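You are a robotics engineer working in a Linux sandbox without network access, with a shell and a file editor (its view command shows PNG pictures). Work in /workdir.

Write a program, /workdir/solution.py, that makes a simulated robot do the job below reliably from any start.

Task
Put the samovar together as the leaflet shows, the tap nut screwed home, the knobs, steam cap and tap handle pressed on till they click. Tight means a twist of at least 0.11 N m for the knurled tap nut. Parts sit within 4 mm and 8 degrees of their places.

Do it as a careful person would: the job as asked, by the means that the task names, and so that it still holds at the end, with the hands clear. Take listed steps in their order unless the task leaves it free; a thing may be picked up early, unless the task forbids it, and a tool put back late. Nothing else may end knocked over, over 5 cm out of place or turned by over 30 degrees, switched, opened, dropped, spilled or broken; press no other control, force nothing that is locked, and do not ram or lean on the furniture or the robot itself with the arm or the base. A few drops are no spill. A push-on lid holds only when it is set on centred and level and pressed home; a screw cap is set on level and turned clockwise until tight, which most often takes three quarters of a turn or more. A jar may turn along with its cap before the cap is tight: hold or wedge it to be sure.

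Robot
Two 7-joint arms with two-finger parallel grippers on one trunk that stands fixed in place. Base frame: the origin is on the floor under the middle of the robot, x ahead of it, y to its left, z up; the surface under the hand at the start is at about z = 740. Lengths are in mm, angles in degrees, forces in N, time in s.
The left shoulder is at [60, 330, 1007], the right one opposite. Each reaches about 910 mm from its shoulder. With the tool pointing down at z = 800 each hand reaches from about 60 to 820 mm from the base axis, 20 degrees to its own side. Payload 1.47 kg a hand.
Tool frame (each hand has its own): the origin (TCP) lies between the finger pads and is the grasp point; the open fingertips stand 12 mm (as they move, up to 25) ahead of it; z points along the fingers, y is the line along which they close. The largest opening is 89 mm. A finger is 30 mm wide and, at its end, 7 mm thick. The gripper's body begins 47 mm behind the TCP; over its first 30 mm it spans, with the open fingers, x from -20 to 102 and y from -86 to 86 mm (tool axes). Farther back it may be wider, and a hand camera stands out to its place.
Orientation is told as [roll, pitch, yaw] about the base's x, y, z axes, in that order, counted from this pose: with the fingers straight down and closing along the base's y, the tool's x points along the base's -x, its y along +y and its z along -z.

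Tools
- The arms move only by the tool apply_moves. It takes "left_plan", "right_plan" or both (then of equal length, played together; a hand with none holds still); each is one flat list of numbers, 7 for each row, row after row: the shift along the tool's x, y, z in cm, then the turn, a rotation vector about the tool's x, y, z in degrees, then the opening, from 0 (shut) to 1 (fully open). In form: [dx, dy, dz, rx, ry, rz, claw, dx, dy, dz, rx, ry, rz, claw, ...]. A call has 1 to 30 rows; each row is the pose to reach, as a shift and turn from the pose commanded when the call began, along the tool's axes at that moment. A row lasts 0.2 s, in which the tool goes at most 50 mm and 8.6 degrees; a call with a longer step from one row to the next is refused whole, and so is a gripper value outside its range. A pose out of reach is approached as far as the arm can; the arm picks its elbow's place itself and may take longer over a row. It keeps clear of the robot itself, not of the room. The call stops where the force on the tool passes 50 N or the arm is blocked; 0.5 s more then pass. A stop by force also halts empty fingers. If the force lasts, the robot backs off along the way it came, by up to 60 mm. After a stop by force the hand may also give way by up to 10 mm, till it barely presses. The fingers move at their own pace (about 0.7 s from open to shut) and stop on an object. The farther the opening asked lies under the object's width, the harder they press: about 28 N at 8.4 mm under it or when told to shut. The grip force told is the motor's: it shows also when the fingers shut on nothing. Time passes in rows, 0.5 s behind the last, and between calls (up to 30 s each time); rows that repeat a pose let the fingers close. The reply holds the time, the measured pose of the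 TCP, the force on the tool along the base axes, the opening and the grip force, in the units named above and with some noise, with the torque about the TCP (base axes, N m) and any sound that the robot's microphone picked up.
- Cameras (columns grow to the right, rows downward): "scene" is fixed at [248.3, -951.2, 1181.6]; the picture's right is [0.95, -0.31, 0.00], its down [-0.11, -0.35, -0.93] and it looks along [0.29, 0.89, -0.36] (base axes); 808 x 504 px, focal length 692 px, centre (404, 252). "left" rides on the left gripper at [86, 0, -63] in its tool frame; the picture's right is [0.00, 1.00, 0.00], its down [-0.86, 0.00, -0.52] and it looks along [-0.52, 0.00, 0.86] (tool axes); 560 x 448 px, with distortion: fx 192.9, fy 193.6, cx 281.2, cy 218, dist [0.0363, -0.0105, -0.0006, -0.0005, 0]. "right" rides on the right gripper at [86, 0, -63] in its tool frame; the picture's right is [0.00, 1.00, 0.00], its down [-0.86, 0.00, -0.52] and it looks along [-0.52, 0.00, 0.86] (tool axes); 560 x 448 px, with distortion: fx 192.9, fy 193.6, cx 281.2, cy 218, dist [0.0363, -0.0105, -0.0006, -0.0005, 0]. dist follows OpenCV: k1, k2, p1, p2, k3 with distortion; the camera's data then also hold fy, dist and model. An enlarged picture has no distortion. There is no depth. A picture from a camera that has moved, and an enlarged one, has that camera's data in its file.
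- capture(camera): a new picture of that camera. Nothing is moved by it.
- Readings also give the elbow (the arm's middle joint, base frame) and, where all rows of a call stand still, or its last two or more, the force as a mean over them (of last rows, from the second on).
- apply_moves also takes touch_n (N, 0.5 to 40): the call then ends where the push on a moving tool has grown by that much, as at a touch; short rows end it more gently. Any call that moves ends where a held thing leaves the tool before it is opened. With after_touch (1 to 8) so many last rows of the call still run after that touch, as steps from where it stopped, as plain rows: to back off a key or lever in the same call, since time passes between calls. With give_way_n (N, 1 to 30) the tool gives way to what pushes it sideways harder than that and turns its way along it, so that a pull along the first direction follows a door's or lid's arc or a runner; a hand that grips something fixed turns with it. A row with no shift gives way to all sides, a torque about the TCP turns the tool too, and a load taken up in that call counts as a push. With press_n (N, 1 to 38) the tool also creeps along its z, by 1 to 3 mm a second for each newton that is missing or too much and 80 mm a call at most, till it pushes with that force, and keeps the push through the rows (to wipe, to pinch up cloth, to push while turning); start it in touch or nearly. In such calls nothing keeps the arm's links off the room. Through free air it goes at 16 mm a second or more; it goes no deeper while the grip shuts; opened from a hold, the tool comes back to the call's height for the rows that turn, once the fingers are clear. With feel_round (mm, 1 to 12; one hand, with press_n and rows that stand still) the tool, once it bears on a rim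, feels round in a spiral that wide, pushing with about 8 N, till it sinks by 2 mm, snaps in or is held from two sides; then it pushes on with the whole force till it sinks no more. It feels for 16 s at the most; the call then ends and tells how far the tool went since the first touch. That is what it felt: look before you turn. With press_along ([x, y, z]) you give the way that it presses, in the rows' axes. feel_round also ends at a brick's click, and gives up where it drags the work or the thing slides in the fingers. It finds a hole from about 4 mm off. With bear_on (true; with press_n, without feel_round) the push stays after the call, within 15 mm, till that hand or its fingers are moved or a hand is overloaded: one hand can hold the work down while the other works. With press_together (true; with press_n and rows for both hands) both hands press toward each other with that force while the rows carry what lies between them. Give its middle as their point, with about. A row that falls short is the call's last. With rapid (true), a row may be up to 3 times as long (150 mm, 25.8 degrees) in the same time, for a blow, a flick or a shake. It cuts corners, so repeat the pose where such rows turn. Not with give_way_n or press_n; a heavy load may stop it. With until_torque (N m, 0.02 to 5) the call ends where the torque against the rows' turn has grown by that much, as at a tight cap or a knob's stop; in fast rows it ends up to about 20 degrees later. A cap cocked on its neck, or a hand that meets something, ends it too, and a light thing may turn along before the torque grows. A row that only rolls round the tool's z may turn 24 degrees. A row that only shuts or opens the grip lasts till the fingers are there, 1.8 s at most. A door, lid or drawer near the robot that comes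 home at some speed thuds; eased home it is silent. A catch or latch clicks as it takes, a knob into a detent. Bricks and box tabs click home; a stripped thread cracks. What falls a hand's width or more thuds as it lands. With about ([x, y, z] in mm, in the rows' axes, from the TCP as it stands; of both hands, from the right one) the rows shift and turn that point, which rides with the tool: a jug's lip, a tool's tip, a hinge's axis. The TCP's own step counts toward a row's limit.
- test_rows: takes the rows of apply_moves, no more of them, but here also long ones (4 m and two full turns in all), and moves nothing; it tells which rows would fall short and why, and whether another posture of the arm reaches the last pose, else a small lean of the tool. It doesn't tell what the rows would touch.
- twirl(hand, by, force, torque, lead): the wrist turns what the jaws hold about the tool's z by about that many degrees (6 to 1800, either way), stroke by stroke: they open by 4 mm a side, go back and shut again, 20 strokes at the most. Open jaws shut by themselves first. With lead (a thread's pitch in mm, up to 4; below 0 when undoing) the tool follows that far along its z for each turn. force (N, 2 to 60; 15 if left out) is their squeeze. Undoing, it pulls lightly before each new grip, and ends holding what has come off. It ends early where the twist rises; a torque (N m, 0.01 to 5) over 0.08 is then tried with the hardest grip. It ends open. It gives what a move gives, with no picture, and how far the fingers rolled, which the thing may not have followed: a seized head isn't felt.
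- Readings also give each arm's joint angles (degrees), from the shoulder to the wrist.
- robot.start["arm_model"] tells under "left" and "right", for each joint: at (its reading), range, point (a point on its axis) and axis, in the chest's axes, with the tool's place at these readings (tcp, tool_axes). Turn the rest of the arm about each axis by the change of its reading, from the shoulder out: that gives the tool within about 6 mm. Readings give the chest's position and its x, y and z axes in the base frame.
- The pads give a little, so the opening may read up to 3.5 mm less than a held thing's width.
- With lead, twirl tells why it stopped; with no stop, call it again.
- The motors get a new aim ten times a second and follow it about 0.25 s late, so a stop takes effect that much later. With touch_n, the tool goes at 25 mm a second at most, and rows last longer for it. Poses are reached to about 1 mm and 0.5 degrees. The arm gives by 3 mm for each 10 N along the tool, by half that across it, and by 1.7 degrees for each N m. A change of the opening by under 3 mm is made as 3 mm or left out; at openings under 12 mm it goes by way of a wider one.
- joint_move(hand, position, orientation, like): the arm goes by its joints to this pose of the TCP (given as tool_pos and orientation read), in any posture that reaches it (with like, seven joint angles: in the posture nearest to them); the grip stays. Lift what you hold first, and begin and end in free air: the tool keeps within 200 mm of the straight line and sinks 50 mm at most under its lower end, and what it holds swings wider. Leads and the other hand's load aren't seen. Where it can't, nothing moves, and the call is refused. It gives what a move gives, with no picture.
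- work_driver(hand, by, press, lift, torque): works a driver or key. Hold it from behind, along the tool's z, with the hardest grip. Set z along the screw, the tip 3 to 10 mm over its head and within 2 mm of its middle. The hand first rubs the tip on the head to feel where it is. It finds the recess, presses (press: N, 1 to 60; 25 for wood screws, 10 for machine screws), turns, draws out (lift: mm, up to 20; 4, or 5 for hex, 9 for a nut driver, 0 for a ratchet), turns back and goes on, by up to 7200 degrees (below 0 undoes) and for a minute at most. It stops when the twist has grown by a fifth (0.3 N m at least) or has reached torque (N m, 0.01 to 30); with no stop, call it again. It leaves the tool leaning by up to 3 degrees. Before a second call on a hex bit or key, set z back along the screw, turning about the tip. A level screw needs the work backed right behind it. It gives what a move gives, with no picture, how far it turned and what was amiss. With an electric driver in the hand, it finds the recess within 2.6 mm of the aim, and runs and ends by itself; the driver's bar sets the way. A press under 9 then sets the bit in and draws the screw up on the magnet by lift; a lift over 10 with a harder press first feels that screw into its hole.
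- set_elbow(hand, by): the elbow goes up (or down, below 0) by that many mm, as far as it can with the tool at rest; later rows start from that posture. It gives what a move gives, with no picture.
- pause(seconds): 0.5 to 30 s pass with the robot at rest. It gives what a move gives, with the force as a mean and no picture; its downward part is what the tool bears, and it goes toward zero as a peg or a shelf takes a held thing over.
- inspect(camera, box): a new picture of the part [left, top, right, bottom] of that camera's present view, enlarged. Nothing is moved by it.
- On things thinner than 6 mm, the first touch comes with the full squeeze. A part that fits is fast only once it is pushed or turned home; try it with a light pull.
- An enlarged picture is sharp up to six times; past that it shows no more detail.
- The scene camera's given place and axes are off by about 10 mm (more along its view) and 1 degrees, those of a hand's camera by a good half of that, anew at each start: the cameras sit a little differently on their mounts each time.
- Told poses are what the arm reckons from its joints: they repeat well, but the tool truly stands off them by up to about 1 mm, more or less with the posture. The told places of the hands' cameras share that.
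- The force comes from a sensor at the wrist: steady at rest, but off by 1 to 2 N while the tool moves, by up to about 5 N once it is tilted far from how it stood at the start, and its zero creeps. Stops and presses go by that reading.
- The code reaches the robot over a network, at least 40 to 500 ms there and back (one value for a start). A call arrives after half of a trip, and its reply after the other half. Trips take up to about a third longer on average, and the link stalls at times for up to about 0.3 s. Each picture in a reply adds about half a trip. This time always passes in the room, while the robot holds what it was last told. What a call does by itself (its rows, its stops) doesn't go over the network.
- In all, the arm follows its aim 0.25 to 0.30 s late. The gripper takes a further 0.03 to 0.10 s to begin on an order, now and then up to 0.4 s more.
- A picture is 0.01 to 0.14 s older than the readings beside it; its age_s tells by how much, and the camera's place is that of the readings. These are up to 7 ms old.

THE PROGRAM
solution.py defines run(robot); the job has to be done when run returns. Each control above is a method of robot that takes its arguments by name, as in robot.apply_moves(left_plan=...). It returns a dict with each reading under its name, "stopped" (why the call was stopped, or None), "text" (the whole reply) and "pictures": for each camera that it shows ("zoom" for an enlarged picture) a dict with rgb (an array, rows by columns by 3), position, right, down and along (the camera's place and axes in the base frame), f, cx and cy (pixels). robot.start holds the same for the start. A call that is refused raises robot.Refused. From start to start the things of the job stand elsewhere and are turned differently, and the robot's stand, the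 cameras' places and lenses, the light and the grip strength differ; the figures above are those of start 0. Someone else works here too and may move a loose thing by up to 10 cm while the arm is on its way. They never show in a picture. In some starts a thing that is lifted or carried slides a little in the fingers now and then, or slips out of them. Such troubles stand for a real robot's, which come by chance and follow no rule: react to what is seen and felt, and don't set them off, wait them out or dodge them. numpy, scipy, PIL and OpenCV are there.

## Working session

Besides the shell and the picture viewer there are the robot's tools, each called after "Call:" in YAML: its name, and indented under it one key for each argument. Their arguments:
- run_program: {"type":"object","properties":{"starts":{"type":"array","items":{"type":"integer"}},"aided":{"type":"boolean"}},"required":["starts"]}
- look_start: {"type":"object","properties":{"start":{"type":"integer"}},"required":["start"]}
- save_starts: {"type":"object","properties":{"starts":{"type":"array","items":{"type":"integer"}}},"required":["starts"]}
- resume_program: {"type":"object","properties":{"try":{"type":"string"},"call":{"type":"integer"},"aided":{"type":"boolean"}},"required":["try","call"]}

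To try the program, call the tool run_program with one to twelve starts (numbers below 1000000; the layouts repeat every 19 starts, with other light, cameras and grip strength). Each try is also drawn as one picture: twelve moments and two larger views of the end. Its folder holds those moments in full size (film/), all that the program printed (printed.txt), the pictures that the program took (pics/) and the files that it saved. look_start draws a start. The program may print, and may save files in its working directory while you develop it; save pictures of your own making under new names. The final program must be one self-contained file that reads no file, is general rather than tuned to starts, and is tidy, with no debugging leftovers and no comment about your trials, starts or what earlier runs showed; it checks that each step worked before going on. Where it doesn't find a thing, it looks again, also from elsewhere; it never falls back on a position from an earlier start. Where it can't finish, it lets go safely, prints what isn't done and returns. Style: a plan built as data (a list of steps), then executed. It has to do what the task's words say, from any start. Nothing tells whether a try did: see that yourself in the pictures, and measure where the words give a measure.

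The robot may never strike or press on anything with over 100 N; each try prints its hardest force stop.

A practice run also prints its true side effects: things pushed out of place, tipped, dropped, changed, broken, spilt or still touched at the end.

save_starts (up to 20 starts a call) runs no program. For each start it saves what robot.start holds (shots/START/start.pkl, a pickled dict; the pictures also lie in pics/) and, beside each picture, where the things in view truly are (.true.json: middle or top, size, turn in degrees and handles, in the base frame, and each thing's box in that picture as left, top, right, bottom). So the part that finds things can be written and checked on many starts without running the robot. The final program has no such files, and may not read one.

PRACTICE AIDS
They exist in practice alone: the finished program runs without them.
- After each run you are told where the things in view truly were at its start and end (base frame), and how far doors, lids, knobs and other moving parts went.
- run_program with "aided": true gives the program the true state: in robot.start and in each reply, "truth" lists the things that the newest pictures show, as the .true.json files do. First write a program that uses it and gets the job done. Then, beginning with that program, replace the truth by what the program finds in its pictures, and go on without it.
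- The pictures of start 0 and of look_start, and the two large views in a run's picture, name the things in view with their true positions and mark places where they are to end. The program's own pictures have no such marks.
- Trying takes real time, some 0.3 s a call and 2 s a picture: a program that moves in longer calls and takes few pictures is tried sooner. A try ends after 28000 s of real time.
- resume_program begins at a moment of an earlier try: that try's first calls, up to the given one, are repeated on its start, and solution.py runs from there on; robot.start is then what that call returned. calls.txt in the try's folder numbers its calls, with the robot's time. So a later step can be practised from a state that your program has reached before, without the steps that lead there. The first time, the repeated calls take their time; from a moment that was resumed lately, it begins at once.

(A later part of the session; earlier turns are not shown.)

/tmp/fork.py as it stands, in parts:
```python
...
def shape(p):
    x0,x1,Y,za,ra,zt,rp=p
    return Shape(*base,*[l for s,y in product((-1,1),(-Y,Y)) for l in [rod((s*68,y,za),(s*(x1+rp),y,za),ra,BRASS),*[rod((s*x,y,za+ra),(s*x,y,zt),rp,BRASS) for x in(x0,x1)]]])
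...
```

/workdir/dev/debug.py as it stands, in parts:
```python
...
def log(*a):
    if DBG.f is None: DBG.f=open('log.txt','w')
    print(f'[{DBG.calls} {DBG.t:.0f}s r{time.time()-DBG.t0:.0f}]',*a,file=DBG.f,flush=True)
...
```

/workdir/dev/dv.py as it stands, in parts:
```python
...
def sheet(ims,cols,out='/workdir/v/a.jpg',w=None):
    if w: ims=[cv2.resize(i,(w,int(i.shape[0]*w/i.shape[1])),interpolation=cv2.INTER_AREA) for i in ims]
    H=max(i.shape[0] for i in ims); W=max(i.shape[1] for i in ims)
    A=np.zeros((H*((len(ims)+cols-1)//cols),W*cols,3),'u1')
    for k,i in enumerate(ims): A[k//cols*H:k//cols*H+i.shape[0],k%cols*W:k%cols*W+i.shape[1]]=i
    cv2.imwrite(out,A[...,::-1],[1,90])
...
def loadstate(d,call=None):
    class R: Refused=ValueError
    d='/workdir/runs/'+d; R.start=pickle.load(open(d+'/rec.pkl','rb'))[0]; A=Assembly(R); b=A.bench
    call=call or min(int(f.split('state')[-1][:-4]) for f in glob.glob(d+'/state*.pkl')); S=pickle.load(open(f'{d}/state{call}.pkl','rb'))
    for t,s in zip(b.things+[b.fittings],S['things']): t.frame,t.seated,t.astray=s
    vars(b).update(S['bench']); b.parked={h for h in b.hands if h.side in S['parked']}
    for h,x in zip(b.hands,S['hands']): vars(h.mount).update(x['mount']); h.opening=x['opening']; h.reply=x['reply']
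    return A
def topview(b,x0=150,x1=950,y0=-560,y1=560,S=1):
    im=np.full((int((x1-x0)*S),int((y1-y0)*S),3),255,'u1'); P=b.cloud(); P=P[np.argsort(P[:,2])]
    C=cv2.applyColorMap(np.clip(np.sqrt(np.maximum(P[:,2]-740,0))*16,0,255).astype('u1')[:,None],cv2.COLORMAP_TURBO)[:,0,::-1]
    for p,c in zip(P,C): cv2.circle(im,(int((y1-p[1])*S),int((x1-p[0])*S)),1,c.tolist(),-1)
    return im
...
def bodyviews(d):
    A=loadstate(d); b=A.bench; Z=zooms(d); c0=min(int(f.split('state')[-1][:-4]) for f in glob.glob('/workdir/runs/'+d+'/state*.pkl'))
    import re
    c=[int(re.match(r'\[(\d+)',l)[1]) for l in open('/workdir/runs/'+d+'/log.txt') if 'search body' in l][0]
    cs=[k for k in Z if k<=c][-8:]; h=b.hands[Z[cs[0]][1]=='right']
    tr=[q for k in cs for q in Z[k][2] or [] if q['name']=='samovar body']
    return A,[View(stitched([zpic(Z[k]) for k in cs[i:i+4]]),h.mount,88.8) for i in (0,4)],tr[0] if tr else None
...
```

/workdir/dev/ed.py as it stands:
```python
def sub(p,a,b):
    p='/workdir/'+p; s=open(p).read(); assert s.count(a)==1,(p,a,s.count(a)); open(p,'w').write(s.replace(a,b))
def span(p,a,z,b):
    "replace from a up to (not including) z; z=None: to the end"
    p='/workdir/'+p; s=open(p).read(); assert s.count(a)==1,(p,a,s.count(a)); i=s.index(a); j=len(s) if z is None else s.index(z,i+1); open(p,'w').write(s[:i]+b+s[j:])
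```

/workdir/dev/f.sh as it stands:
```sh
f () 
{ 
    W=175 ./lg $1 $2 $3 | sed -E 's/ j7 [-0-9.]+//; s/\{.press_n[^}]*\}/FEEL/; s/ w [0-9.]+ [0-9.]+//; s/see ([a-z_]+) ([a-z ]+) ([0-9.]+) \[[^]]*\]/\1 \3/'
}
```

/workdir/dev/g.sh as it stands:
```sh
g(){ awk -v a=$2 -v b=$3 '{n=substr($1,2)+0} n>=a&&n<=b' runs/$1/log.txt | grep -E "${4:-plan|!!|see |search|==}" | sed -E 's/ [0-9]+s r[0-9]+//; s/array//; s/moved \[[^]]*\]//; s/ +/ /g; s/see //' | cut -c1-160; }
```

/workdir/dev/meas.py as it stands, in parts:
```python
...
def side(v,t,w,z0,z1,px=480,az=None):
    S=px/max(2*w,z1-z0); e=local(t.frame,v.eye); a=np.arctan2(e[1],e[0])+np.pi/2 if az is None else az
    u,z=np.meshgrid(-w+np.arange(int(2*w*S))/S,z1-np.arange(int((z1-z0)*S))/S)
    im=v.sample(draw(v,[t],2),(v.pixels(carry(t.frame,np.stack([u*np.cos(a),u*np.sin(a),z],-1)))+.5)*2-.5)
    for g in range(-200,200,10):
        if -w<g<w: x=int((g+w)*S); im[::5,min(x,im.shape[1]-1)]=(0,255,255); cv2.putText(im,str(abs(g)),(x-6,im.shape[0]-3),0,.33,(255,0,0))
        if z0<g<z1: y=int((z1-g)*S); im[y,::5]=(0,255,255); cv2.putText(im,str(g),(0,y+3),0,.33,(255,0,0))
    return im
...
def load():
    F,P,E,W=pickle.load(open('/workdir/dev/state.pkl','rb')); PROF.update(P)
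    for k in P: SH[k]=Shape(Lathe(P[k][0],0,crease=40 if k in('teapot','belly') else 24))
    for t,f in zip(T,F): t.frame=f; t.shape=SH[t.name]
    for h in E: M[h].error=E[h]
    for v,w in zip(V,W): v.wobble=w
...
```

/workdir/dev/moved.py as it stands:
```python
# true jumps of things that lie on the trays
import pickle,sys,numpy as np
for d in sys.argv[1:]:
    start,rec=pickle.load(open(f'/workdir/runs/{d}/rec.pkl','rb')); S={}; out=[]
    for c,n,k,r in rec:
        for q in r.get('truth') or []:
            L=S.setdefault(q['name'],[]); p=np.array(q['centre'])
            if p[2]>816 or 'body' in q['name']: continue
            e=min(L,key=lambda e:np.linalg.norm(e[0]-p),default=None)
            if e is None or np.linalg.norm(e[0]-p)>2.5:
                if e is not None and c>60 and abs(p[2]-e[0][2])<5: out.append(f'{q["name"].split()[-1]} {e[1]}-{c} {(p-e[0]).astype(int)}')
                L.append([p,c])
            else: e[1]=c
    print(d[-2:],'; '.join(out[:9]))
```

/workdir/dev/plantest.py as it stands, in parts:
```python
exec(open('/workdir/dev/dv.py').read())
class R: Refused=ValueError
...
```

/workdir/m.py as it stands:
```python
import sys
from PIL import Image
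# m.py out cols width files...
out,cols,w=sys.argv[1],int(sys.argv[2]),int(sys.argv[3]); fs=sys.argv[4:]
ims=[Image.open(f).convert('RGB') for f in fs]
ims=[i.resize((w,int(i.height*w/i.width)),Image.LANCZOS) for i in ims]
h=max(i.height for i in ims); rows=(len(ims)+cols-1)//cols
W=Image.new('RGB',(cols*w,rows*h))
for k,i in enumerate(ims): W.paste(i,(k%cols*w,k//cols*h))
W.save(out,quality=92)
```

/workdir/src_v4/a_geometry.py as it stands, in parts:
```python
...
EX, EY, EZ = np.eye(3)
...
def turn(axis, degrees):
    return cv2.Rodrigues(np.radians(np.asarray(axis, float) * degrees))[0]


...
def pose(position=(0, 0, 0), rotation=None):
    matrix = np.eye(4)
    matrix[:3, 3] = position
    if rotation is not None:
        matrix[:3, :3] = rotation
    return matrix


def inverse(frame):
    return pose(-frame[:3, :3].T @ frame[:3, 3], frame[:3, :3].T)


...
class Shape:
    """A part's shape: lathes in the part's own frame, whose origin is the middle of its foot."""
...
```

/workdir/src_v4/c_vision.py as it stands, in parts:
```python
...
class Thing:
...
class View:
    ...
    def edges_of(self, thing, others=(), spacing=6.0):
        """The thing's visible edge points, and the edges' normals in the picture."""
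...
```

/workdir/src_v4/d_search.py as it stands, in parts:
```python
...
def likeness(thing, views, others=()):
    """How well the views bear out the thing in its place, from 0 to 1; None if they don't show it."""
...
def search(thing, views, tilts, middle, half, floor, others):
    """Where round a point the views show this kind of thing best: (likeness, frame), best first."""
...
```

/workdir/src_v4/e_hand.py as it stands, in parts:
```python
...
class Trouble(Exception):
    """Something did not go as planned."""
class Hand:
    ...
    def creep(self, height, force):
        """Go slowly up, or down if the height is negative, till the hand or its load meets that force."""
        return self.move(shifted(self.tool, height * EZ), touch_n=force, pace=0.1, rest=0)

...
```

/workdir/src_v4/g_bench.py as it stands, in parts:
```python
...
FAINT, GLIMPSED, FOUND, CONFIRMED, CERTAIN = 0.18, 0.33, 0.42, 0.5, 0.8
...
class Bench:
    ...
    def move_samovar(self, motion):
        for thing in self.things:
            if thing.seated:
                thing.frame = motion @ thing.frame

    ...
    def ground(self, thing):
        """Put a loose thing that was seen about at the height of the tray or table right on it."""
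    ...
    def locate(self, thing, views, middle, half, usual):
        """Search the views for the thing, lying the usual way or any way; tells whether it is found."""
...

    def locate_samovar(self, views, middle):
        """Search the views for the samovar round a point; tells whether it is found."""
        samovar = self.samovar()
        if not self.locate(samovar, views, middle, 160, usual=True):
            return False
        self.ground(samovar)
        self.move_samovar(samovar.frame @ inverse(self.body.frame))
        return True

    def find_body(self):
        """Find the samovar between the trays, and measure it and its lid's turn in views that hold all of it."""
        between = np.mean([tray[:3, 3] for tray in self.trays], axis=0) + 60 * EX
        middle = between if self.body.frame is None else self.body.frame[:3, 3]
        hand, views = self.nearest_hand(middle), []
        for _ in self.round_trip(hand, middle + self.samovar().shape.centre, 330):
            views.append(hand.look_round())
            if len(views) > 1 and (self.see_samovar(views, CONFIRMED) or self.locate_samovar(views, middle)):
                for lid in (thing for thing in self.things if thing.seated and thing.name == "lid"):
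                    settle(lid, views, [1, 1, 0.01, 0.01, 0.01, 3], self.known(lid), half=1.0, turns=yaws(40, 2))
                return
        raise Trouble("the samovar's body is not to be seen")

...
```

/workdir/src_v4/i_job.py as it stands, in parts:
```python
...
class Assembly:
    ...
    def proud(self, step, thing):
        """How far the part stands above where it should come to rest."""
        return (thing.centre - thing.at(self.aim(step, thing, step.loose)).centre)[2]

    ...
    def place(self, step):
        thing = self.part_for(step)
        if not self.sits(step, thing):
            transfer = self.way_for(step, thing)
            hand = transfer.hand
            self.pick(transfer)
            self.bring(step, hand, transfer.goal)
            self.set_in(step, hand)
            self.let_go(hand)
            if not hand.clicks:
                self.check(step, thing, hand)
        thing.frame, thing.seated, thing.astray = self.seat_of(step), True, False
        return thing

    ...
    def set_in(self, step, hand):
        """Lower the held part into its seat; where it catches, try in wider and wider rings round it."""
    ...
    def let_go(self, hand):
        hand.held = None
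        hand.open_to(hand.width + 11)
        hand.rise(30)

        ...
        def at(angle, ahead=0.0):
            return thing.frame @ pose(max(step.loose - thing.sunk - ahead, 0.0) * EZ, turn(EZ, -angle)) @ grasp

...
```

```bash
cd /workdir
source dev/f.sh; n=$(grep "== state tap nut" runs/020_start103/log.txt | sed -E 's/\[([0-9]+).*/\1/'); m=$(grep '!!' runs/020_start103/log.txt | head -1| sed -E 's/\[([0-9]+).*/\1/'); echo $n $m; python3 dev/moved.py 020_start103;  W=175 ./lg 020_start103 $((m-14)) $((m+1)) | sed -E 's/ j7 [-0-9.]+//' | cut -c1-150
```

```text
161 231
03 bowl 71-72 [25  2  0]; nut 167-175 [-228  327   -4]
[217] r 16 [472.5,-29.0,932.2] [0.1,10.0,-28.6] F [-0.4,-0.2,0.1] w 88.9 0.1 
[218] see readings tap nut 0.0 [0. 0. 0. 0. 0. 0.] at [428.61 -4.43 740.] lean 0.0 err (([76.61,9.57,0.]),0,44.0)
[218] see readings tap nut 0.0 [0. 0. 0. 0. 0. 0.] at [428.61 -4.43 740.] lean 0.0 err (([76.61,9.57,0.]),0,44.0)
[218] see readings tap nut 0.0 [0. 0. 0. 0. 0. 0.] at [428.61 -4.43 744.] lean 0.0 err (([76.61,9.57,4.]),0,44.0)
[218] see readings tap nut 0.0 [0. 0. 0. 0. 0. 0.] at [428.61 -4.43 744.] lean 0.0 err (([76.61,9.57,4.]),0,44.0)
[218] see readings tap nut 0.0 [0. 0. 0. 0. 0. 0.] at [428.61 -4.43 748.] lean 0.0 err (([76.61,9.57,8.]),0,44.0)
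[218] see readings tap nut 0.0 [0. 0. 0. 0. 0. 0.] at [428.61 -4.43 748.] lean 0.0 err (([76.61,9.57,8.]),0,44.0)
[218] see readings tap nut 0.0 [0. 0. 0. 0. 0. 0.] at [428.61 -4.43 753.] lean 0.0 err (([76.61,9.57,13.]),0,44.0)
[218] see readings tap nut 0.0 [0. 0. 0. 0. 0. 0.] at [428.61 -4.43 753.] lean 0.0 err (([76.61,9.57,13.]),0,44.0)
[218] search tap nut [0.] [464.61 -20.43 740.] lean 0 (([112.61,-6.43,0.]),0,44.0)
[218] search tap nut [0. 0. 0. 0.] [398.61 -14.43 753.5] lean 90 (([52.61,-0.43,7.5]),0,44.0)
[218] search tap nut [0.] [462.61 11.57 752.] lean 180 (([110.61,25.57,0.]),0,44.0)
[218] search tap nut [0.47 0.45 0.44 0.43] [351.23 21.01 753.34] lean 90 (([-6.76,34.89,7.36]),0,44.0)
[219] r 5 [391.3,4.2,932.8] [-0.4,9.9,-19.3] F [0.0,0.0,0.3] w 88.9 0.1 
[221] r 16 [313.5,-16.7,919.4] [-0.1,10.4,-129.0] F [0.1,0.0,0.2] w 88.9 0.1 
[222] r 3 t8.0 [313.1,-17.7,884.0] [0.0,9.7,-129.3] F [-0.1,0.1,0.3] w 88.9 0.1 
[224] r 1 [313.3,-18.0,885.4] [0.0,9.7,-129.3] F [-0.1,0.2,0.3] w 88.9 0.0 
[225] r 16 [320.5,64.2,837.6] [-0.1,9.9,120.8] F [0.1,0.0,0.5] w 88.9 0.0 
[226] r 3 t8.0 [320.2,63.5,834.1] [-0.1,9.9,120.9] F [0.1,-0.1,0.2] w 88.9 0.0 
[227] see readings tap nut 0.42 [-0.35 -3.09 0.5 -0.04 1.77 -1.16] at [350.89 17.92 753.84] lean 88.0 err (([-7.11,31.92,8.05]),0,44.0)
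[227] see readings tap nut 0.41 [0.01 0. 0.27 0. 0.01 -0.] at [350.9 17.92 754.11] lean 88.0 err (([-7.1 ,31.92,8.32]),0,44.0)
[227] see readings tap nut 0.41 [-0.13 -1.93 1.75 -0.04 1.68 -1.15] at [351.1 19.08 759.09] lean 88.1 err (([-6.9 ,33.07,13.29]),0,44.0)
[227] see readings tap nut 0.4 [0.01 0.03 0.77 0. 0.06 -0.] at [351.11 19.11 759.85] lean 88.1 err (([-6.88,33.11,14.06]),0,44.0)
[227] see readings tap nut 0.39 [-0.12 -3.94 -0.96 -0.04 1.79 -1.2] at [351.11 17.07 760.37] lean 88.0 err (([-6.89,31.07,14.58]),0,44.0)
[227] see readings tap nut 0.3 [-2.78 0.74 -0.66 0.15 -11.7 -0.38] at [348.33 17.8 759.72] lean 99.7 err (([-9.59,31.85,12.71]),0,44.0)
[227] see readings tap nut 0.38 [0.06 -3.15 -0.51 -0.04 1.74 -1.2] at [351.3 17.86 765.83] lean 88.1 err (([-6.7 ,31.87,20.03]),0,44.0)
[227] see readings tap nut 0.38 [0.01 -0.02 0.19 -0.01 -0. -0.] at [351.3 17.85 766.02] lean 88.1 err (([-6.69,31.85,20.22]),0,44.0)
[227] search tap nut [0.14] [316.84 21.21 740.16] lean 0 (([-35.16,35.21,0.16]),0,44.0)
[227] search tap nut [0.47 0.39 0.34 0.31] [351.18 30.7 753.46] lean 90 (([-6.82,44.75,7.49]),0,44.0)
[227] search tap nut [0.14] [316.08 16.26 751.92] lean 180 (([-35.92,30.26,-0.08]),0,44.0)
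[228] r 17 [350.7,-13.7,923.9] [0.0,-0.1,-126.9] F [-0.5,0.1,0.2] w 36.9 0.1 
[229] r 4 t8.0 [352.2,-14.3,852.2] [0.0,-0.1,-126.9] F [-0.2,-0.2,0.0] w 36.9 0.2 
[230] r 1 [352.2,-14.3,852.2] [0.0,-0.1,-126.9] F [0.0,-0.1,0.2] w 0.0 22.4 
[231] r 1 [352.2,-14.2,852.3] [0.0,-0.1,-126.9] F [0.0,0.0,0.3] w 36.9 0.0 
[231] !! trouble in screw the fingers missed the tap nut
[232] r 5 t6.0 [352.2,-13.9,872.5] [0.0,0.0,-126.9] F [-0.1,0.1,-0.2] w 36.9 0.1 
```

```bash
cd /workdir && source dev/f.sh;  source dev/g.sh; g 020_start103 46 110 "search body|see_|plan|!!|set |check|==" | cut -c1-140 | head -24; python3 m.py v/a.jpg 2 600 $(ls runs/020_start103/film/* | head -1) $(ls runs/020_start103/o*see_samovar*jpg | head -1)
```

```text
[59] search body [0.63 0.17 0.13 0.12] [469.96 -7.17 738.75] lean 0 (([-107.14, -4.79, -1.37]), 0, 93.0)
[59] == state drip bowl
[59] plan drip bowl right cost 2.5 tilt -0>-0 open 78 to [326.98 -14.35 745.8 ]
[69] see_samovar body 0.45 at [472.91 -7.56 740. ] lean 0.0 err (([-104. , -5.73, 0. ]), 0, 93.0)
[71] see_base body 0.0 at [477.11 -8.26 740. ] lean 0.0 err (([-99.89, -3.6 , 0. ]), 0, 93.0)
[73] see_base body 0.21 at [476.83 -7.96 740. ] lean 0.0 err (([-99.96, -7.69, -0. ]), 0, 93.0)
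[74] set drip bowl proud -2.36
[77] check drip bowl 0.12 at [333.42 -16.66 745.82] lean 0.3 err (([-90.65, 3.35, 746.32]), 180, -174.0)
[88] see_samovar body 0.67 at [469.73 -7.42 740. ] lean 0.0 err (([-107.2 , -5.19, -0. ]), 0, 93.0)
[110] == state tap cone
[110] plan tap cone right cost 2.1 tilt -0>0 open 30 to [351.58 -13.48 806. ]
```

View /workdir/v/a.jpg

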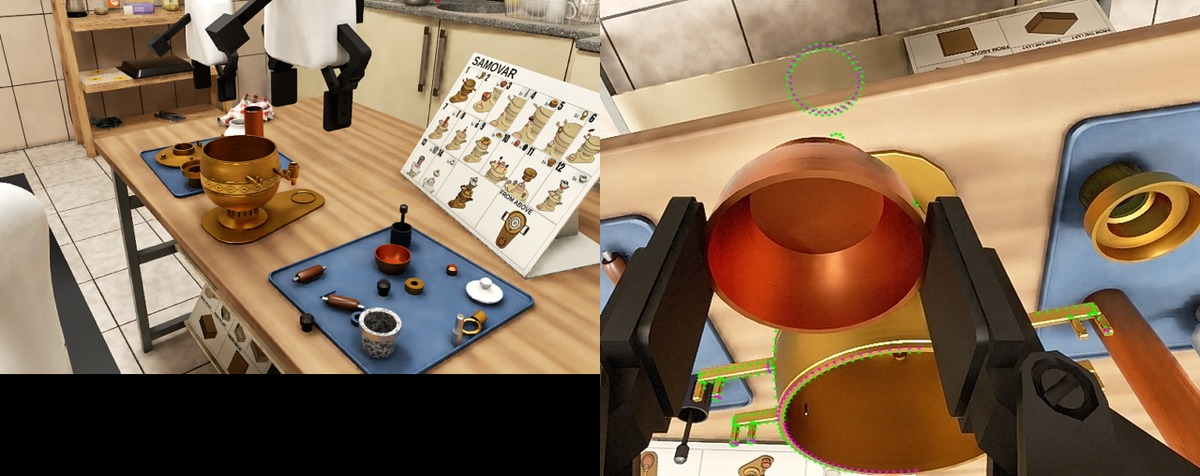

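```bash
cd /workdir; python3 - <<'E'
import re,glob,collections,numpy as np
C=collections.defaultdict(list); P=collections.defaultdict(list)
for d in sorted(sum([glob.glob(f'runs/{a}_*') for a in ('017','018','019','020')],[])):
    L=open(d+'/log.txt').read().splitlines()
    for i,l in enumerate(L):
        m=re.search(r'see check ([a-z ]+) ([\d.]+)',l)
        if m:
            s=float(m[2]); nx=[float(re.search(r' ([\d.]+) moved',x)[1]) for x in L[i+1:i+45] if re.search('see (study|readings) '+m[1],x)]
            C[m[1]].append((s,d[5:8]+d[14:],max(nx,default=None)))
        m=re.search(r'set ([a-z ]+) proud (-?[\d.]+)',l)
        if m: P[m[1]].append((float(m[2]),'stopped' in L[i-1],d[5:8]+d[14:],float(re.search(r'F \[.*?, .*?, (.*?)\]',L[i-1])[1]) if ' F ' in L[i-1] else None))
for n in C:
    print(n,len(C[n]),'med',np.median([c[0] for c in C[n]]),'low',[c for c in C[n] if c[0]<.42][:6])
    print('    notouch',[(p[0],p[3]) for p in P[n] if not p[1]][:10],sum(not p[1] for p in P[n]),'touch',np.percentile([p[0] for p in P[n] if p[1]],[0,50,100]))
E
```

```text
drip bowl 41 med 0.96 low [(0.12, '020103', 0.08)]
    notouch [(-2.36, -0.7)] 1 touch [-0.94  0.18  2.86]
tap cone 41 med 0.78 low [(0.09, '020103', 0.29)]
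    notouch [(-0.05, 5.5), (-0.92, 4.9), (0.14, 1.9), (-0.21, 4.6), (-0.16, 4.7), (-0.73, 4.7), (0.21, 2.8), (-3.17, -0.3), (-0.23, 3.8)] 9 touch [-1.26 -0.19  1.4 ]
tap nut 41 med 0.92 low [(0.15, '020103', 0.2)]
    notouch [(0.05, 4.8), (0.56, 4.4), (1.41, 6.3), (-2.54, 0.0), (-0.07, 5.7)] 5 touch [-0.52  -0.025  1.94 ]
tap handle 39 med 0.9 low []
    notouch [(-0.07, 4.8), (-0.19, 4.3), (-0.08, 4.2), (-0.48, 2.2), (-0.33, 5.8), (0.29, 4.0)] 6 touch [-0.92 -0.21  1.59]
grip 77 med 0.88 low []
    notouch [(0.04, 3.0), (-0.76, 1.7), (-0.22, 4.4), (-1.3, 4.9), (0.48, 5.3), (-0.36, 3.1), (-0.86, 3.1), (0.03, 5.8), (-1.48, 1.8), (-0.99, 3.1)] 13 touch [-1.53   0.015  4.18 ]
fire tube 37 med 0.75 low []
    notouch [(0.13, 3.6), (-1.22, 0.7)] 2 touch [-0.74 -0.12  0.57]
basket 36 med 0.58 low [(0.39, '01759', 0.72), (0.15, '01983', 0.4)]
    notouch [(-0.23, 2.8), (-0.61, 3.8), (-0.51, 3.7), (0.14, 3.7), (-0.02, 5.1), (-0.13, 2.8), (-0.05, 3.9), (-0.54, 4.5), (0.04, 4.3), (0.04, 2.9)] 25 touch [-0.45 -0.01  0.9 ]
lid 36 med 0.805 low []
    notouch [] 0 touch [-0.54   0.205  2.8  ]
steam cap 35 med 0.97 low [(0.37, '01979', 0.59)]
    notouch [(0.14, 3.4), (-0.23, 4.7), (-0.02, 5.2), (0.24, 6.7), (-0.19, 2.9), (-0.88, 4.8), (-1.37, 3.7), (0.24, 5.6), (0.25, 5.2), (-0.41, 2.9)] 10 touch [-0.26  0.23  4.92]
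knob 67 med 0.87 low []
    notouch [(-1.65, 1.1), (0.6, 3.8), (0.05, 3.2), (-0.14, 3.4), (0.84, 5.4), (0.16, 4.3), (0.4, 3.9), (0.01, 4.2), (0.61, 4.3), (0.43, 5.9)] 31 touch [-0.36  0.19  0.72]
crown 33 med 0.81 low [(0.29, '01771', 0.25)]
    notouch [] 0 touch [-0.39  0.04  1.38]
teapot 33 med 0.62 low []
    notouch [(0.23, 3.3)] 1 touch [-0.27   0.025  0.93 ]
strainer 33 med 0.88 low []
    notouch [] 0 touch [-0.48 -0.05  1.2 ]
teapot lid 33 med 0.91 low []
    notouch [] 0 touch [-0.66  0.01  1.8 ]
```

```bash
cd /workdir && export OMP_NUM_THREADS=1; python3 - <<'E'
exec(open('dev/ed.py').read())
span('src/g_bench.py','    def locate_samovar(self, views, middle):','    def find_body(','''    def locate_samovar(self, views, middle):
        """Search the views for the samovar round a point; tells whether it is found, and which side its tap is on."""
        samovar = self.samovar()
        if not self.locate(samovar, views, middle, 160, usual=True):
            return False
        tap = Shape(*[lathe for lathe in samovar.shape.lathes if lathe.drawn and lathe.frame[1, 3] < -60])
        sides = [(likeness(Thing("tap", tap, frame), views, [samovar.at(frame)]) or 0.0, frame)
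                 for frame in (samovar.frame, samovar.frame @ pose(rotation=turn(EZ, 180)))]
        score, samovar.frame = max(sides, key=lambda side: side[0])
        if score < GLIMPSED:
            return False
        self.ground(samovar)
        self.move_samovar(samovar.frame @ inverse(self.body.frame))
        return True

''')
sub('src/i_job.py','''            self.set_in(step, hand)
            self.let_go(hand)
''','''            self.set_in(step, hand)
            if not hand.clicks and self.proud(step, thing) < -1.5 and not hand.creep(-7.0, 2.0):
                raise Trouble(f"no seat is felt under the {thing.name}")
            self.let_go(hand)
''')
E
cat > /tmp/t3.py <<'E'
exec(open('/workdir/dev/dv.py').read())
for d in sorted(glob.glob('/workdir/runs/%s_*'%sys.argv[1])):
    A,V,T=bodyviews(d.split('/')[-1]); s=A.bench.samovar(); s.frame[2,3]-=0.8
    tap = Shape(*[lathe for lathe in s.shape.lathes if lathe.drawn and lathe.frame[1, 3] < -60])
    print(d[-3:],[(round(likeness(Thing("tap", tap, f), V, [s.at(f)]) or 0.0,2),sum(len(v.edges_of(Thing("tap", tap, f),[s.at(f)])[0]) for v in V)) for f in (s.frame,s.frame@pose(rotation=turn(EZ,180)))],end='; ')
E
(python3 /tmp/t3.py 020 > /tmp/a1; python3 /tmp/t3.py 016 >> /tmp/a1) & (python3 /tmp/t3.py 018 >/tmp/a2; python3 /tmp/t3.py 017 >> /tmp/a2); wait; cat /tmp/a1 /tmp/a2 | sed 's/np.float64//g'
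```

```text
101 [(0.73, 198), ((0.0), 254)]; 103 [((0.03), 74), (0.76, 261)]; 105 [(0.77, 273), ((0.0), 165)]; 106 [(0.71, 239), ((0.02), 204)]; 108 [(0.79, 262), (0.11, 62)]; 109 [(0.82, 297), ((0.0), 133)]; 111 [(0.69, 276), (0.0, 26)]; 113 [(0.77, 212), ((0.0), 246)]; t95 [(0.75, 240), ((0.01), 210)]; t96 [(0.75, 141), (0.0, 248)]; t97 [(0.74, 167), ((0.0), 254)]; t99 [(0.73, 177), ((0.02), 258)]; t39 [(0.42, 157), (0.0, 248)]; t42 [(0.7, 183), ((0.0), 248)]; t43 [(0.49, 199), ((0.0), 250)]; t44 [(0.36, 197), ((0.0), 252)]; t45 [(0.49, 220), ((0.01), 256)]; t49 [(0.5, 231), ((0.02), 203)]; t51 [(0.25, 53), (0.44, 254)]; t53 [(0.71, 212), ((0.0), 248)]; t54 [(0.72, 267), (0.08, 36)]; t56 [(0.77, 207), ((0.0), 243)]; t57 [(0.77, 243), ((0.01), 206)]; t61 [(0.72, 185), ((0.01), 252)]; t62 [(0.73, 207), ((0.0), 254)]; t63 [(0.72, 196), ((0.0), 250)]; t64 [(0.73, 227), ((0.0), 256)]; t66 [(0.78, 241), ((0.03), 194)]; t67 [(0.77, 283), ((0.0), 140)]; t68 [(0.67, 232), ((0.02), 205)]; t69 [(0.74, 210), ((0.0), 240)]; t71 [(0.78, 285), ((0.0), 173)]; t72 [(0.72, 200), ((0.0), 249)]; t75 [(0.64, 208), ((0.0), 250)]; t50 [(0.77, 206), ((0.0), 243)]; t57 [(0.8, 240), ((0.01), 205)]; t58 [(0.75, 152), (0.0, 249)]; t59 [(0.65, 160), ((0.0), 249)]; t60 [(0.75, 207), ((0.0), 232)]; t65 [(0.78, 261), (0.01, 75)]; t66 [(0.77, 241), ((0.03), 195)]; t67 [(0.79, 284), ((0.0), 138)]; t70 [(0.82, 258), ((0.05), 68)]; t71 [(0.78, 286), ((0.0), 175)]; t74 [(0.77, 248), ((0.02), 174)]; t75 [(0.62, 207), ((0.0), 249)]; 
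```

```bash
cd /workdir; m=$(grep '!!' runs/020_start97/log.txt | head -1| sed -E 's/\[([0-9]+).*/\1/'); echo $m; source dev/g.sh; g 020_start97 $((m-40)) $((m+2)) plan; python3 - $m <<'E'
import pickle,sys
m=int(sys.argv[1]); R=pickle.load(open('runs/020_start97/rec.pkl','rb'))
print(R[0]['arm_model']['right']['range'],R[0]['arm_model']['right']['point'][0],R[0]['chest position'])
for c,n,k,r in R[1]:
    if m-8<=c<=m+9 and n!='inspect': print(c,n[:5],len(k.get('right_plan',[]))//7,r['right_tool_pos'],r['right_orientation'],[round(x) for x in r['right_joint angles']],[l[:170] for l in r['text'].split('\n') if not l.startswith(('left_','right_','chest','t:'))])
E
```

```text
216
[178] plan tap handle right cost 5.0 tilt 0>0 open 27 to [ 384.66 -292.63 752.47]
[199] plan tap handle right cost 3.8 tilt -35>60 open 52 to [376.16 -29.71 741.18]
[[-175.0, 175.0], [-116.0, 118.0], [-175.0, 175.0], [-3.0, 181.0], [-175.0, 175.0], [-95.0, 178.0], [-175.0, 175.0]] [60.0, -330.0, 0.0] [0.0, 0.1, 1007.0]
208 apply 19 [355.8, -29.6, 938.1] [-0.8, 60.3, 177.2] [-14, -71, 89, 157, 40, 17, 47] ["right joints allow a turn about the tool's z of: [150.0, -300.0]"]
209 apply 6 [356.1, -28.8, 783.0] [0.4, 60.5, 178.3] [-20, -93, 120, 146, 84, 20, 37] ["right joints allow a turn about the tool's z of: [130.0, -10.0]"]
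211 apply 5 [355.8, -29.0, 766.2] [0.4, 60.5, 178.2] [-19, -96, 122, 145, 87, 21, 38] ["right joints allow a turn about the tool's z of: [130.0, -20.0]", "stopped in row 5 (right hand): the force on the tool changed by as much as was asked; the commanded pose now lies on the row's line, as far along as the tool got"]
212 apply 1 [355.8, -29.0, 766.2] [0.4, 60.5, 178.2] [-19, -96, 122, 145, 87, 21, 38] ["right joints allow a turn about the tool's z of: [130.0, -20.0]"]
213 apply 3 [355.4, -28.8, 795.8] [0.3, 60.5, 178.2] [-18, -94, 118, 148, 84, 22, 36] ["right joints allow a turn about the tool's z of: [140.0, -40.0]"]
214 apply 2 [355.6, -29.4, 840.8] [0.3, 60.5, 178.2] [-16, -92, 110, 150, 80, 25, 33] ["right joints allow a turn about the tool's z of: [140.0, -70.0]"]
215 apply 13 [355.9, -20.1, 842.6] [-11.0, 49.6, 161.0] [-19, -100, 100, 147, 84, 46, 35] ["right hand out of reach, approached as far as the arm can: row 3 (row 3: the arm would meet the robot's body; short by 4.0 mm and 7.0 degrees)", "right joints allow a turn about the tool's z of: [140.0, -10.0]"]
216 apply 11 [355.9, -20.1, 842.4] [-11.0, 49.6, 161.1] [-19, -100, 100, 147, 84, 46, 35] ["right hand out of reach, approached as far as the arm can: row 1 (row 1: the arm would meet the robot's body; short by 7.0 mm and 7.0 degrees)", "right joints allow a turn about the tool's z of: [140.0, -10.0]"]
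217 apply 5 [356.0, -20.1, 862.7] [-11.0, 49.6, 161.1] [-18, -104, 96, 147, 84, 51, 34] ["right joints allow a turn about the tool's z of: [140.0, -20.0]"]
218 apply 2 [356.1, -20.1, 903.0] [-11.0, 49.6, 161.1] [-21, -114, 86, 147, 84, 64, 30] ["right hand out of reach, approached as far as the arm can: row 2 (row 2: the arm would meet the robot's body; short by 41.0 mm and 0.0 degrees)", "right joints allow a turn about the tool's z of: [140.0, 0.0]"]
219 apply 1 [356.1, -20.2, 902.8] [-11.0, 49.6, 161.1] [-21, -114, 86, 147, 84, 64, 30] ["right hand out of reach, approached as far as the arm can: row 1 (row 1: the arm would meet the robot's body; short by 41.0 mm and 0.0 degrees)", "right joints allow a turn about the tool's z of: [140.0, 0.0]"]
220 apply 14 [356.1, -20.2, 902.8] [-11.0, 49.6, 161.1] [-21, -114, 86, 147, 84, 64, 30] ["right hand out of reach, approached as far as the arm can: row 1 (row 1: the arm would meet the robot's body; short by 16.0 mm and 0.0 degrees)", "right joints allow a turn about the tool's z of: [140.0, 0.0]"]
221 apply 1 [356.1, -20.2, 902.8] [-11.0, 49.6, 161.1] [-21, -114, 86, 147, 84, 64, 30] ["right hand out of reach, approached as far as the arm can: row 1 (row 1: the arm would meet the robot's body; short by 41.0 mm and 0.0 degrees)", "right joints allow a turn about the tool's z of: [140.0, 0.0]"]
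222 apply 1 [356.1, -20.2, 902.8] [-11.0, 49.6, 161.1] [-21, -114, 86, 147, 84, 64, 30] ["right hand out of reach, approached as far as the arm can: row 1 (row 1: the arm would meet the robot's body; short by 41.0 mm and 0.0 degrees)", "right joints allow a turn about the tool's z of: [140.0, 0.0]"]
223 apply 5 [356.0, -19.9, 903.8] [-11.0, 49.6, 161.0] [-21, -114, 86, 147, 84, 64, 30] ["right hand out of reach, approached as far as the arm can: row 1 (row 1: the arm would meet the robot's body; short by 3.0 mm and 0.0 degrees)", "right joints allow a turn about the tool's z of: [140.0, 0.0]"]
224 apply 1 [355.9, -19.9, 903.8] [-11.0, 49.6, 161.1] [-21, -114, 86, 147, 84, 64, 30] ["right hand out of reach, approached as far as the arm can: row 1 (row 1: the arm would meet the robot's body; short by 40.0 mm and 0.0 degrees)", "right joints allow a turn about the tool's z of: [140.0, 0.0]"]
225 apply 1 [355.9, -19.9, 903.8] [-11.0, 49.6, 161.1] [-21, -114, 86, 147, 84, 64, 30] ["right hand out of reach, approached as far as the arm can: row 1 (row 1: the arm would meet the robot's body; short by 40.0 mm and 0.0 degrees)", "right joints allow a turn about the tool's z of: [140.0, 0.0]"]
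```

```bash
cd /workdir; for s in 95 96 106 109; do for m in $(grep '!!.*\(slipped\|left the tool\)' runs/020_start$s/log.txt | sed -E 's/\[([0-9]+).*/\1/' | uniq); do echo "--$s"; awk -v b=$m '{n=substr($1,2)+0} n<=b' runs/020_start$s/log.txt | grep " plan " | tail -1 | cut -c1-110;  W=175 ./lg 020_start$s $((m-3)) $m | grep -v '!!' | sed -E 's/ j7 [-0-9.]+//; s/see ([a-z_]+) ([a-z ]+) ([0-9.]+) \[[^]]*\]/\1 \3/' | cut -c1-105; done; done
```

```text
--95
[60 142s r606]   plan drip bowl right cost 4.2 tilt -0>0 open 78 to [565.12 128.   745.8 ]
[65] r 1 [541.6,-229.1,783.6] [0.1,0.0,-148.0] F [0.4,0.0,0.0] w 57.6 27.8 
[66] pick 0.9 at [541.42 -228.84 743.99] lean 0.0 err (([-0.59,0.16,0.49]),0,-90.0)
[67] r 2 [542.3,-230.0,798.5] [0.1,0.0,-148.0] F [0.2,0.1,-0.3] w 57.6 27.6 
[68] r 4 [541.4,-229.8,937.5] [-0.4,0.2,-148.0] F [0.2,0.0,0.0] w 0.0 15.7 stopped in row 4 (right hand):
--95
[248 644s r1343]   plan tap handle right cost 4.7 tilt -33>62 open 52 to [ 510.7  -210.35  744.66]
[252] r 3 t8.0 [515.9,-206.0,773.5] [-0.5,-32.9,-147.8] F [-0.1,0.1,-0.5] w 51.6 0.0 
[253] r 1 [515.9,-205.9,773.7] [-0.5,-32.8,-147.8] F [-0.2,0.2,-0.3] Tz 0.03 w 31.6 27.5 
[254] pick 0.65 at [491.71 -220.06 755.13] lean 99.9 err (([-1.41,0.05,0.45]),102,122.0)
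[255] r 2 [515.7,-205.5,789.0] [-0.5,-32.8,-147.8] F [-0.3,0.1,-0.4] Tz 0.04 w 0.0 22.2 stopped in row 2 
--95
[458 1080s r1912]   plan fire tube left cost 3.9 tilt 35>-52 open 62 to [595.65 248.82 744.  ]
[463] l 1 [601.3,161.8,784.6] [-0.2,35.3,-64.6] F [0.7,-1.6,-0.6] w 40.8 28.4 
[464] pick 0.78 at [542. 284.98 764.31] lean 86.9 err (([1.27,-1.03,0.1]),87,22.0)
[465] l 2 [601.5,161.3,799.8] [-0.2,35.1,-64.6] F [0.1,-1.4,-2.8] Tz -0.05 w 40.8 27.5 
[466] l 2 [601.3,161.5,871.0] [-0.3,35.3,-64.7] F [0.3,-1.3,-0.7] w 11.2 3.0 stopped in row 2 (left hand)
--95
[527 1225s r2088]   plan fire tube left cost 0.1 tilt 0>-0 open 62 to [509.6  -12.29 791.99]
[532] l 1 [507.0,247.8,882.4] [0.3,0.1,-110.0] F [0.9,-1.2,0.1] w 40.8 28.1 
[533] pick 0.84 at [507.1 247.86 743.99] lean 0.1 err (([0.22,-0.09,-0.01]),0,-6.0)
[534] l 2 [506.4,247.6,897.5] [0.2,0.1,-110.0] F [0.8,-1.4,-1.7] w 40.8 26.9 
[535] l 4 [507.0,248.2,1023.0] [0.3,0.0,-110.1] F [0.7,-1.0,0.3] w 0.0 22.3 stopped in row 4 (left hand):
--95
[583 1321s r2201]   plan basket right cost 5.0 tilt -0>-0 open 27 to [509.31 -12.22 869.99]
[590] r 1 [634.8,-353.6,835.6] [-0.2,-0.2,-136.5] F [-0.2,0.6,-0.5] Tz -0.03 w 12.7 28.3 
[591] pick 0.72 at [634.58 -353.69 744.] lean 0.0 err (([0.56,0.32,0.]),1,36.0)
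[592] r 2 [635.1,-354.1,850.6] [-0.1,-0.2,-136.5] F [-0.1,0.3,-1.3] Tz -0.03 w 12.7 27.9 
[593] r 1 [634.7,-353.9,890.4] [-0.2,-0.3,-136.5] F [-0.3,0.1,-1.1] Tz -0.03 w 4.0 2.3 
--96
[57 115s r573]   plan drip bowl right cost 2.4 tilt -0>0 open 78 to [290.21 -16.26 745.8 ]
[62] r 1 [440.9,-280.0,782.6] [0.1,-0.1,-73.3] F [0.0,0.1,-0.2] w 55.9 27.5 
[63] pick 0.96 at [440.54 -280.44 743.99] lean 0.1 err (([-0.45,-0.45,-0.51]),0,-90.0)
[64] r 2 [440.6,-280.0,797.9] [0.1,-0.1,-73.3] F [0.1,0.1,-0.8] w 55.9 27.3 
[65] r 4 [440.6,-280.0,938.3] [0.4,0.1,-73.2] F [0.4,0.2,-0.5] w 0.0 18.3 stopped in row 4 (right hand): 
--96
[219 466s r1139]   plan tap handle right cost 4.3 tilt 60>-35 open 52 to [ 365.85 -387.84  745.18]
[225] pick 0.85 at [412.89 -401.64 755.75] lean 103.0 err (([-0.31,-0.04,-0.05]),102,-12.0)
[226] r 2 [405.5,-440.3,785.8] [-0.6,60.0,-101.5] F [0.2,-0.3,-3.4] Tz 0.13 w 31.7 27.5 
[227] r 2 [405.8,-440.7,846.4] [-0.6,60.0,-101.5] F [0.1,-0.5,-3.4] Tz 0.13 w 31.7 27.5 
[228] r 14 [374.5,-379.8,848.2] [-0.7,-21.7,-101.3] F [-0.4,0.4,-0.3] w 0.0 22.9 stopped in row 11 (right
--106
[184 478s r1145]   plan tap handle right cost 4.3 tilt 0>0 open 37 to [ 574.91 -273.08  755.88]
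[191] pick 0.86 at [520.72 -351.99 755.83] lean 103.1 err (([-1.49,0.6 ,-0.02]),103,138.0)
[192] r 2 [518.1,-356.2,790.4] [0.0,0.0,48.9] F [-0.4,-0.2,-0.5] w 17.3 28.5 
[193] r 2 [517.4,-356.0,860.7] [0.1,0.0,48.9] F [-0.5,-0.2,-0.7] w 17.3 28.0 
[194] r 14 [579.4,-275.7,861.6] [0.2,-0.1,139.2] F [-0.4,-0.2,-0.2] w 0.0 20.4 stopped in row 14 (right h
--106
[312 779s r1610]   plan grip right cost 7.7 tilt 18>18 open 38 to [ 702.88 -113.82  870.  ]
[321] r 1 [468.0,-230.2,776.3] [0.1,17.0,179.9] F [-0.7,-0.5,0.4] Tz 0.05 w 18.0 27.9 
[322] pick 0.65 at [431.81 -230.22 753.52] lean 91.0 err (([-2.2 ,-0.46,-1.04]),0,-90.0)
[323] r 2 [467.8,-230.8,791.2] [0.1,17.0,179.9] F [-0.6,-0.4,0.1] Tz 0.04 w 18.0 28.4 
[324] r 4 [467.2,-230.3,945.5] [0.0,17.1,179.9] F [-0.5,-0.5,0.4] Tz 0.05 w 0.0 20.2 heard: thud|stopped 
--109
[225 507s r1185]   plan tap handle left cost 2.6 tilt 3>-0 open 26 to [599.9  65.7 841. ]
[233] l 1 [563.7,-73.4,786.1] [0.0,2.7,11.5] F [0.0,-0.7,0.3] w 5.6 26.8 
[234] pick 0.9 at [561.94 -73.68 741.83] lean 2.9 err (([0.01,-0.51,1.17]),0,-168.0)
[235] l 2 [563.7,-73.5,802.3] [-0.1,2.7,11.5] F [-0.1,-0.9,-0.1] w 5.6 26.6 
[236] l 4 [564.0,-73.0,943.9] [0.0,2.7,11.5] F [0.0,-0.6,0.1] w 0.0 23.1 heard: thud|stopped in row 4 (le
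--109
[683 1448s r2525]   plan strainer right cost 0.6 tilt -0>-0 open 73 to [ 632.46 -210.42  744.  ]
[694] r 6 [631.8,-211.2,843.6] [0.2,0.3,-178.0] F [-0.2,-0.1,-0.8] w 52.8 28.1 
[695] r 3 t8.0 [632.5,-211.1,817.8] [0.2,0.2,-178.0] F [0.3,-0.6,-0.4] w 31.6 2.8 stopped in row 2 (right
[696] follow_slide 0.31 at [628.71 -212.19 749.62] lean 4.3 err (([0.41,0.97,6.05]),0,-101.0)
[697] r 5 t2.5 [632.7,-211.1,799.5] [0.2,0.2,-178.0] F [0.0,-0.3,-0.4] w 0.0 23.0 
```

```bash
cd /workdir && export OMP_NUM_THREADS=1; cat > /tmp/t1.py <<'E'
exec(open('/workdir/dev/dv.py').read())
d='020_start95'; cs=sorted(int(f.split('state')[-1][:-4]) for f in glob.glob('/workdir/runs/'+d+'/state*.pkl')); A=loadstate(d,cs[-1]); b=A.bench
t=[t for t in b.things if t.name=='basket'][0]; t.astray=False; print(t.centre,t.frame[:3,2])
im=topview(b,350,950,-620,100)
f=sorted(glob.glob(f'/workdir/runs/{d}/o10*readings_basket.jpg'))[-1]
sheet([im,cv2.imread(f)[...,::-1],cv2.imread(sorted(glob.glob(f'/workdir/runs/{d}/film/*'))[-3])[...,::-1]],3,w=520)
E
python3 /tmp/t1.py; grep -n "def hand_boxes" -A42 src/a_geometry.py
```

```text
[ 695.02 -335.49  760.21] [0.2  0.98 0.  ]
239:def hand_boxes(opening):
240-    """The hand as boxes (low corner, high corner) in the tool frame; the pads come first."""
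241-    y, tip = opening / 2, tip_ahead(opening)
242-    finger = [((-15.5, y, tip - 38), (15.5, y + 6.5, tip)),
243-              ((-8, y, tip - 52), (8, y + 12.5, tip - 8)),
244-              ((-18, min(y, 8 + y / 2), -47), (18, y + 17, tip - 40)),
245-              ((-8, y + 10, -50), (8, y + 32, tip - 52)),
246-              ((-7, 30, -85), (7, min(y + 51, 86), tip - 59 - min(opening / 3, 10)))]
247-    boxes = []
248-    for low, high in finger:
249-        boxes += [(low, high), ((low[0], -high[1], low[2]), (high[0], -low[1], high[2]))]
250-    boxes += [((-21, -49, -85), (21, 49, -47)), ((-30, -25, -85), (30, 25, -47)),
251-              ((-37, -48, -180), (37, 48, -85)), ((-56, -17, -118), (-30, 17, -82)),
252-              ((72, -15, -100), (109, 15, -62)), ((30, -10, -125), (88, 10, -85)),
253-              ((-55, -55, -290), (55, 55, -180))]
254-    return np.array(boxes, float)
255-
256-
257-def needed_lift(tool, boxes, cloud, margin, least=-np.inf):
258-    """How far the tool has to rise till its boxes keep the margin from the cloud, and from then on."""
259-    boxes = boxes + [[-margin], [margin]]
260-    middles, halves = carry(tool, boxes.mean(1)), np.ptp(boxes, axis=1) @ np.abs(tool[:3, :3].T) / 2
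261-    cloud = cloud[((cloud > (middles - halves).min(0) + [0, 0, least])
262-                   & (cloud < (middles + halves).max(0) + [0, 0, np.inf])).all(1)]
263-    x, y, z = cloud.T.copy()
264-    down, lift = 1e-9 - tool[2, :3], least
265-    for (low, high), middle, half in zip(boxes, middles, halves):
266-        near = (np.abs(x - middle[0]) < half[0]) & (np.abs(y - middle[1]) < half[1]) & (z > middle[2] - half[2] + lift)
267-        if near.any():
268-            points = local(tool, cloud[near])
269-            first, second = (low - points) / down, (high - points) / down
270-            enter, leave = np.minimum(first, second).max(1), np.maximum(first, second).min(1)
271-            lift = leave[enter < leave].max(initial=lift)
272-    return lift
273-
274-
275-def lowest(tool, boxes):
276-    return tool[2, 3] + (boxes * tool[2, :3]).min(1).sum(1).min()
277-
278-
```

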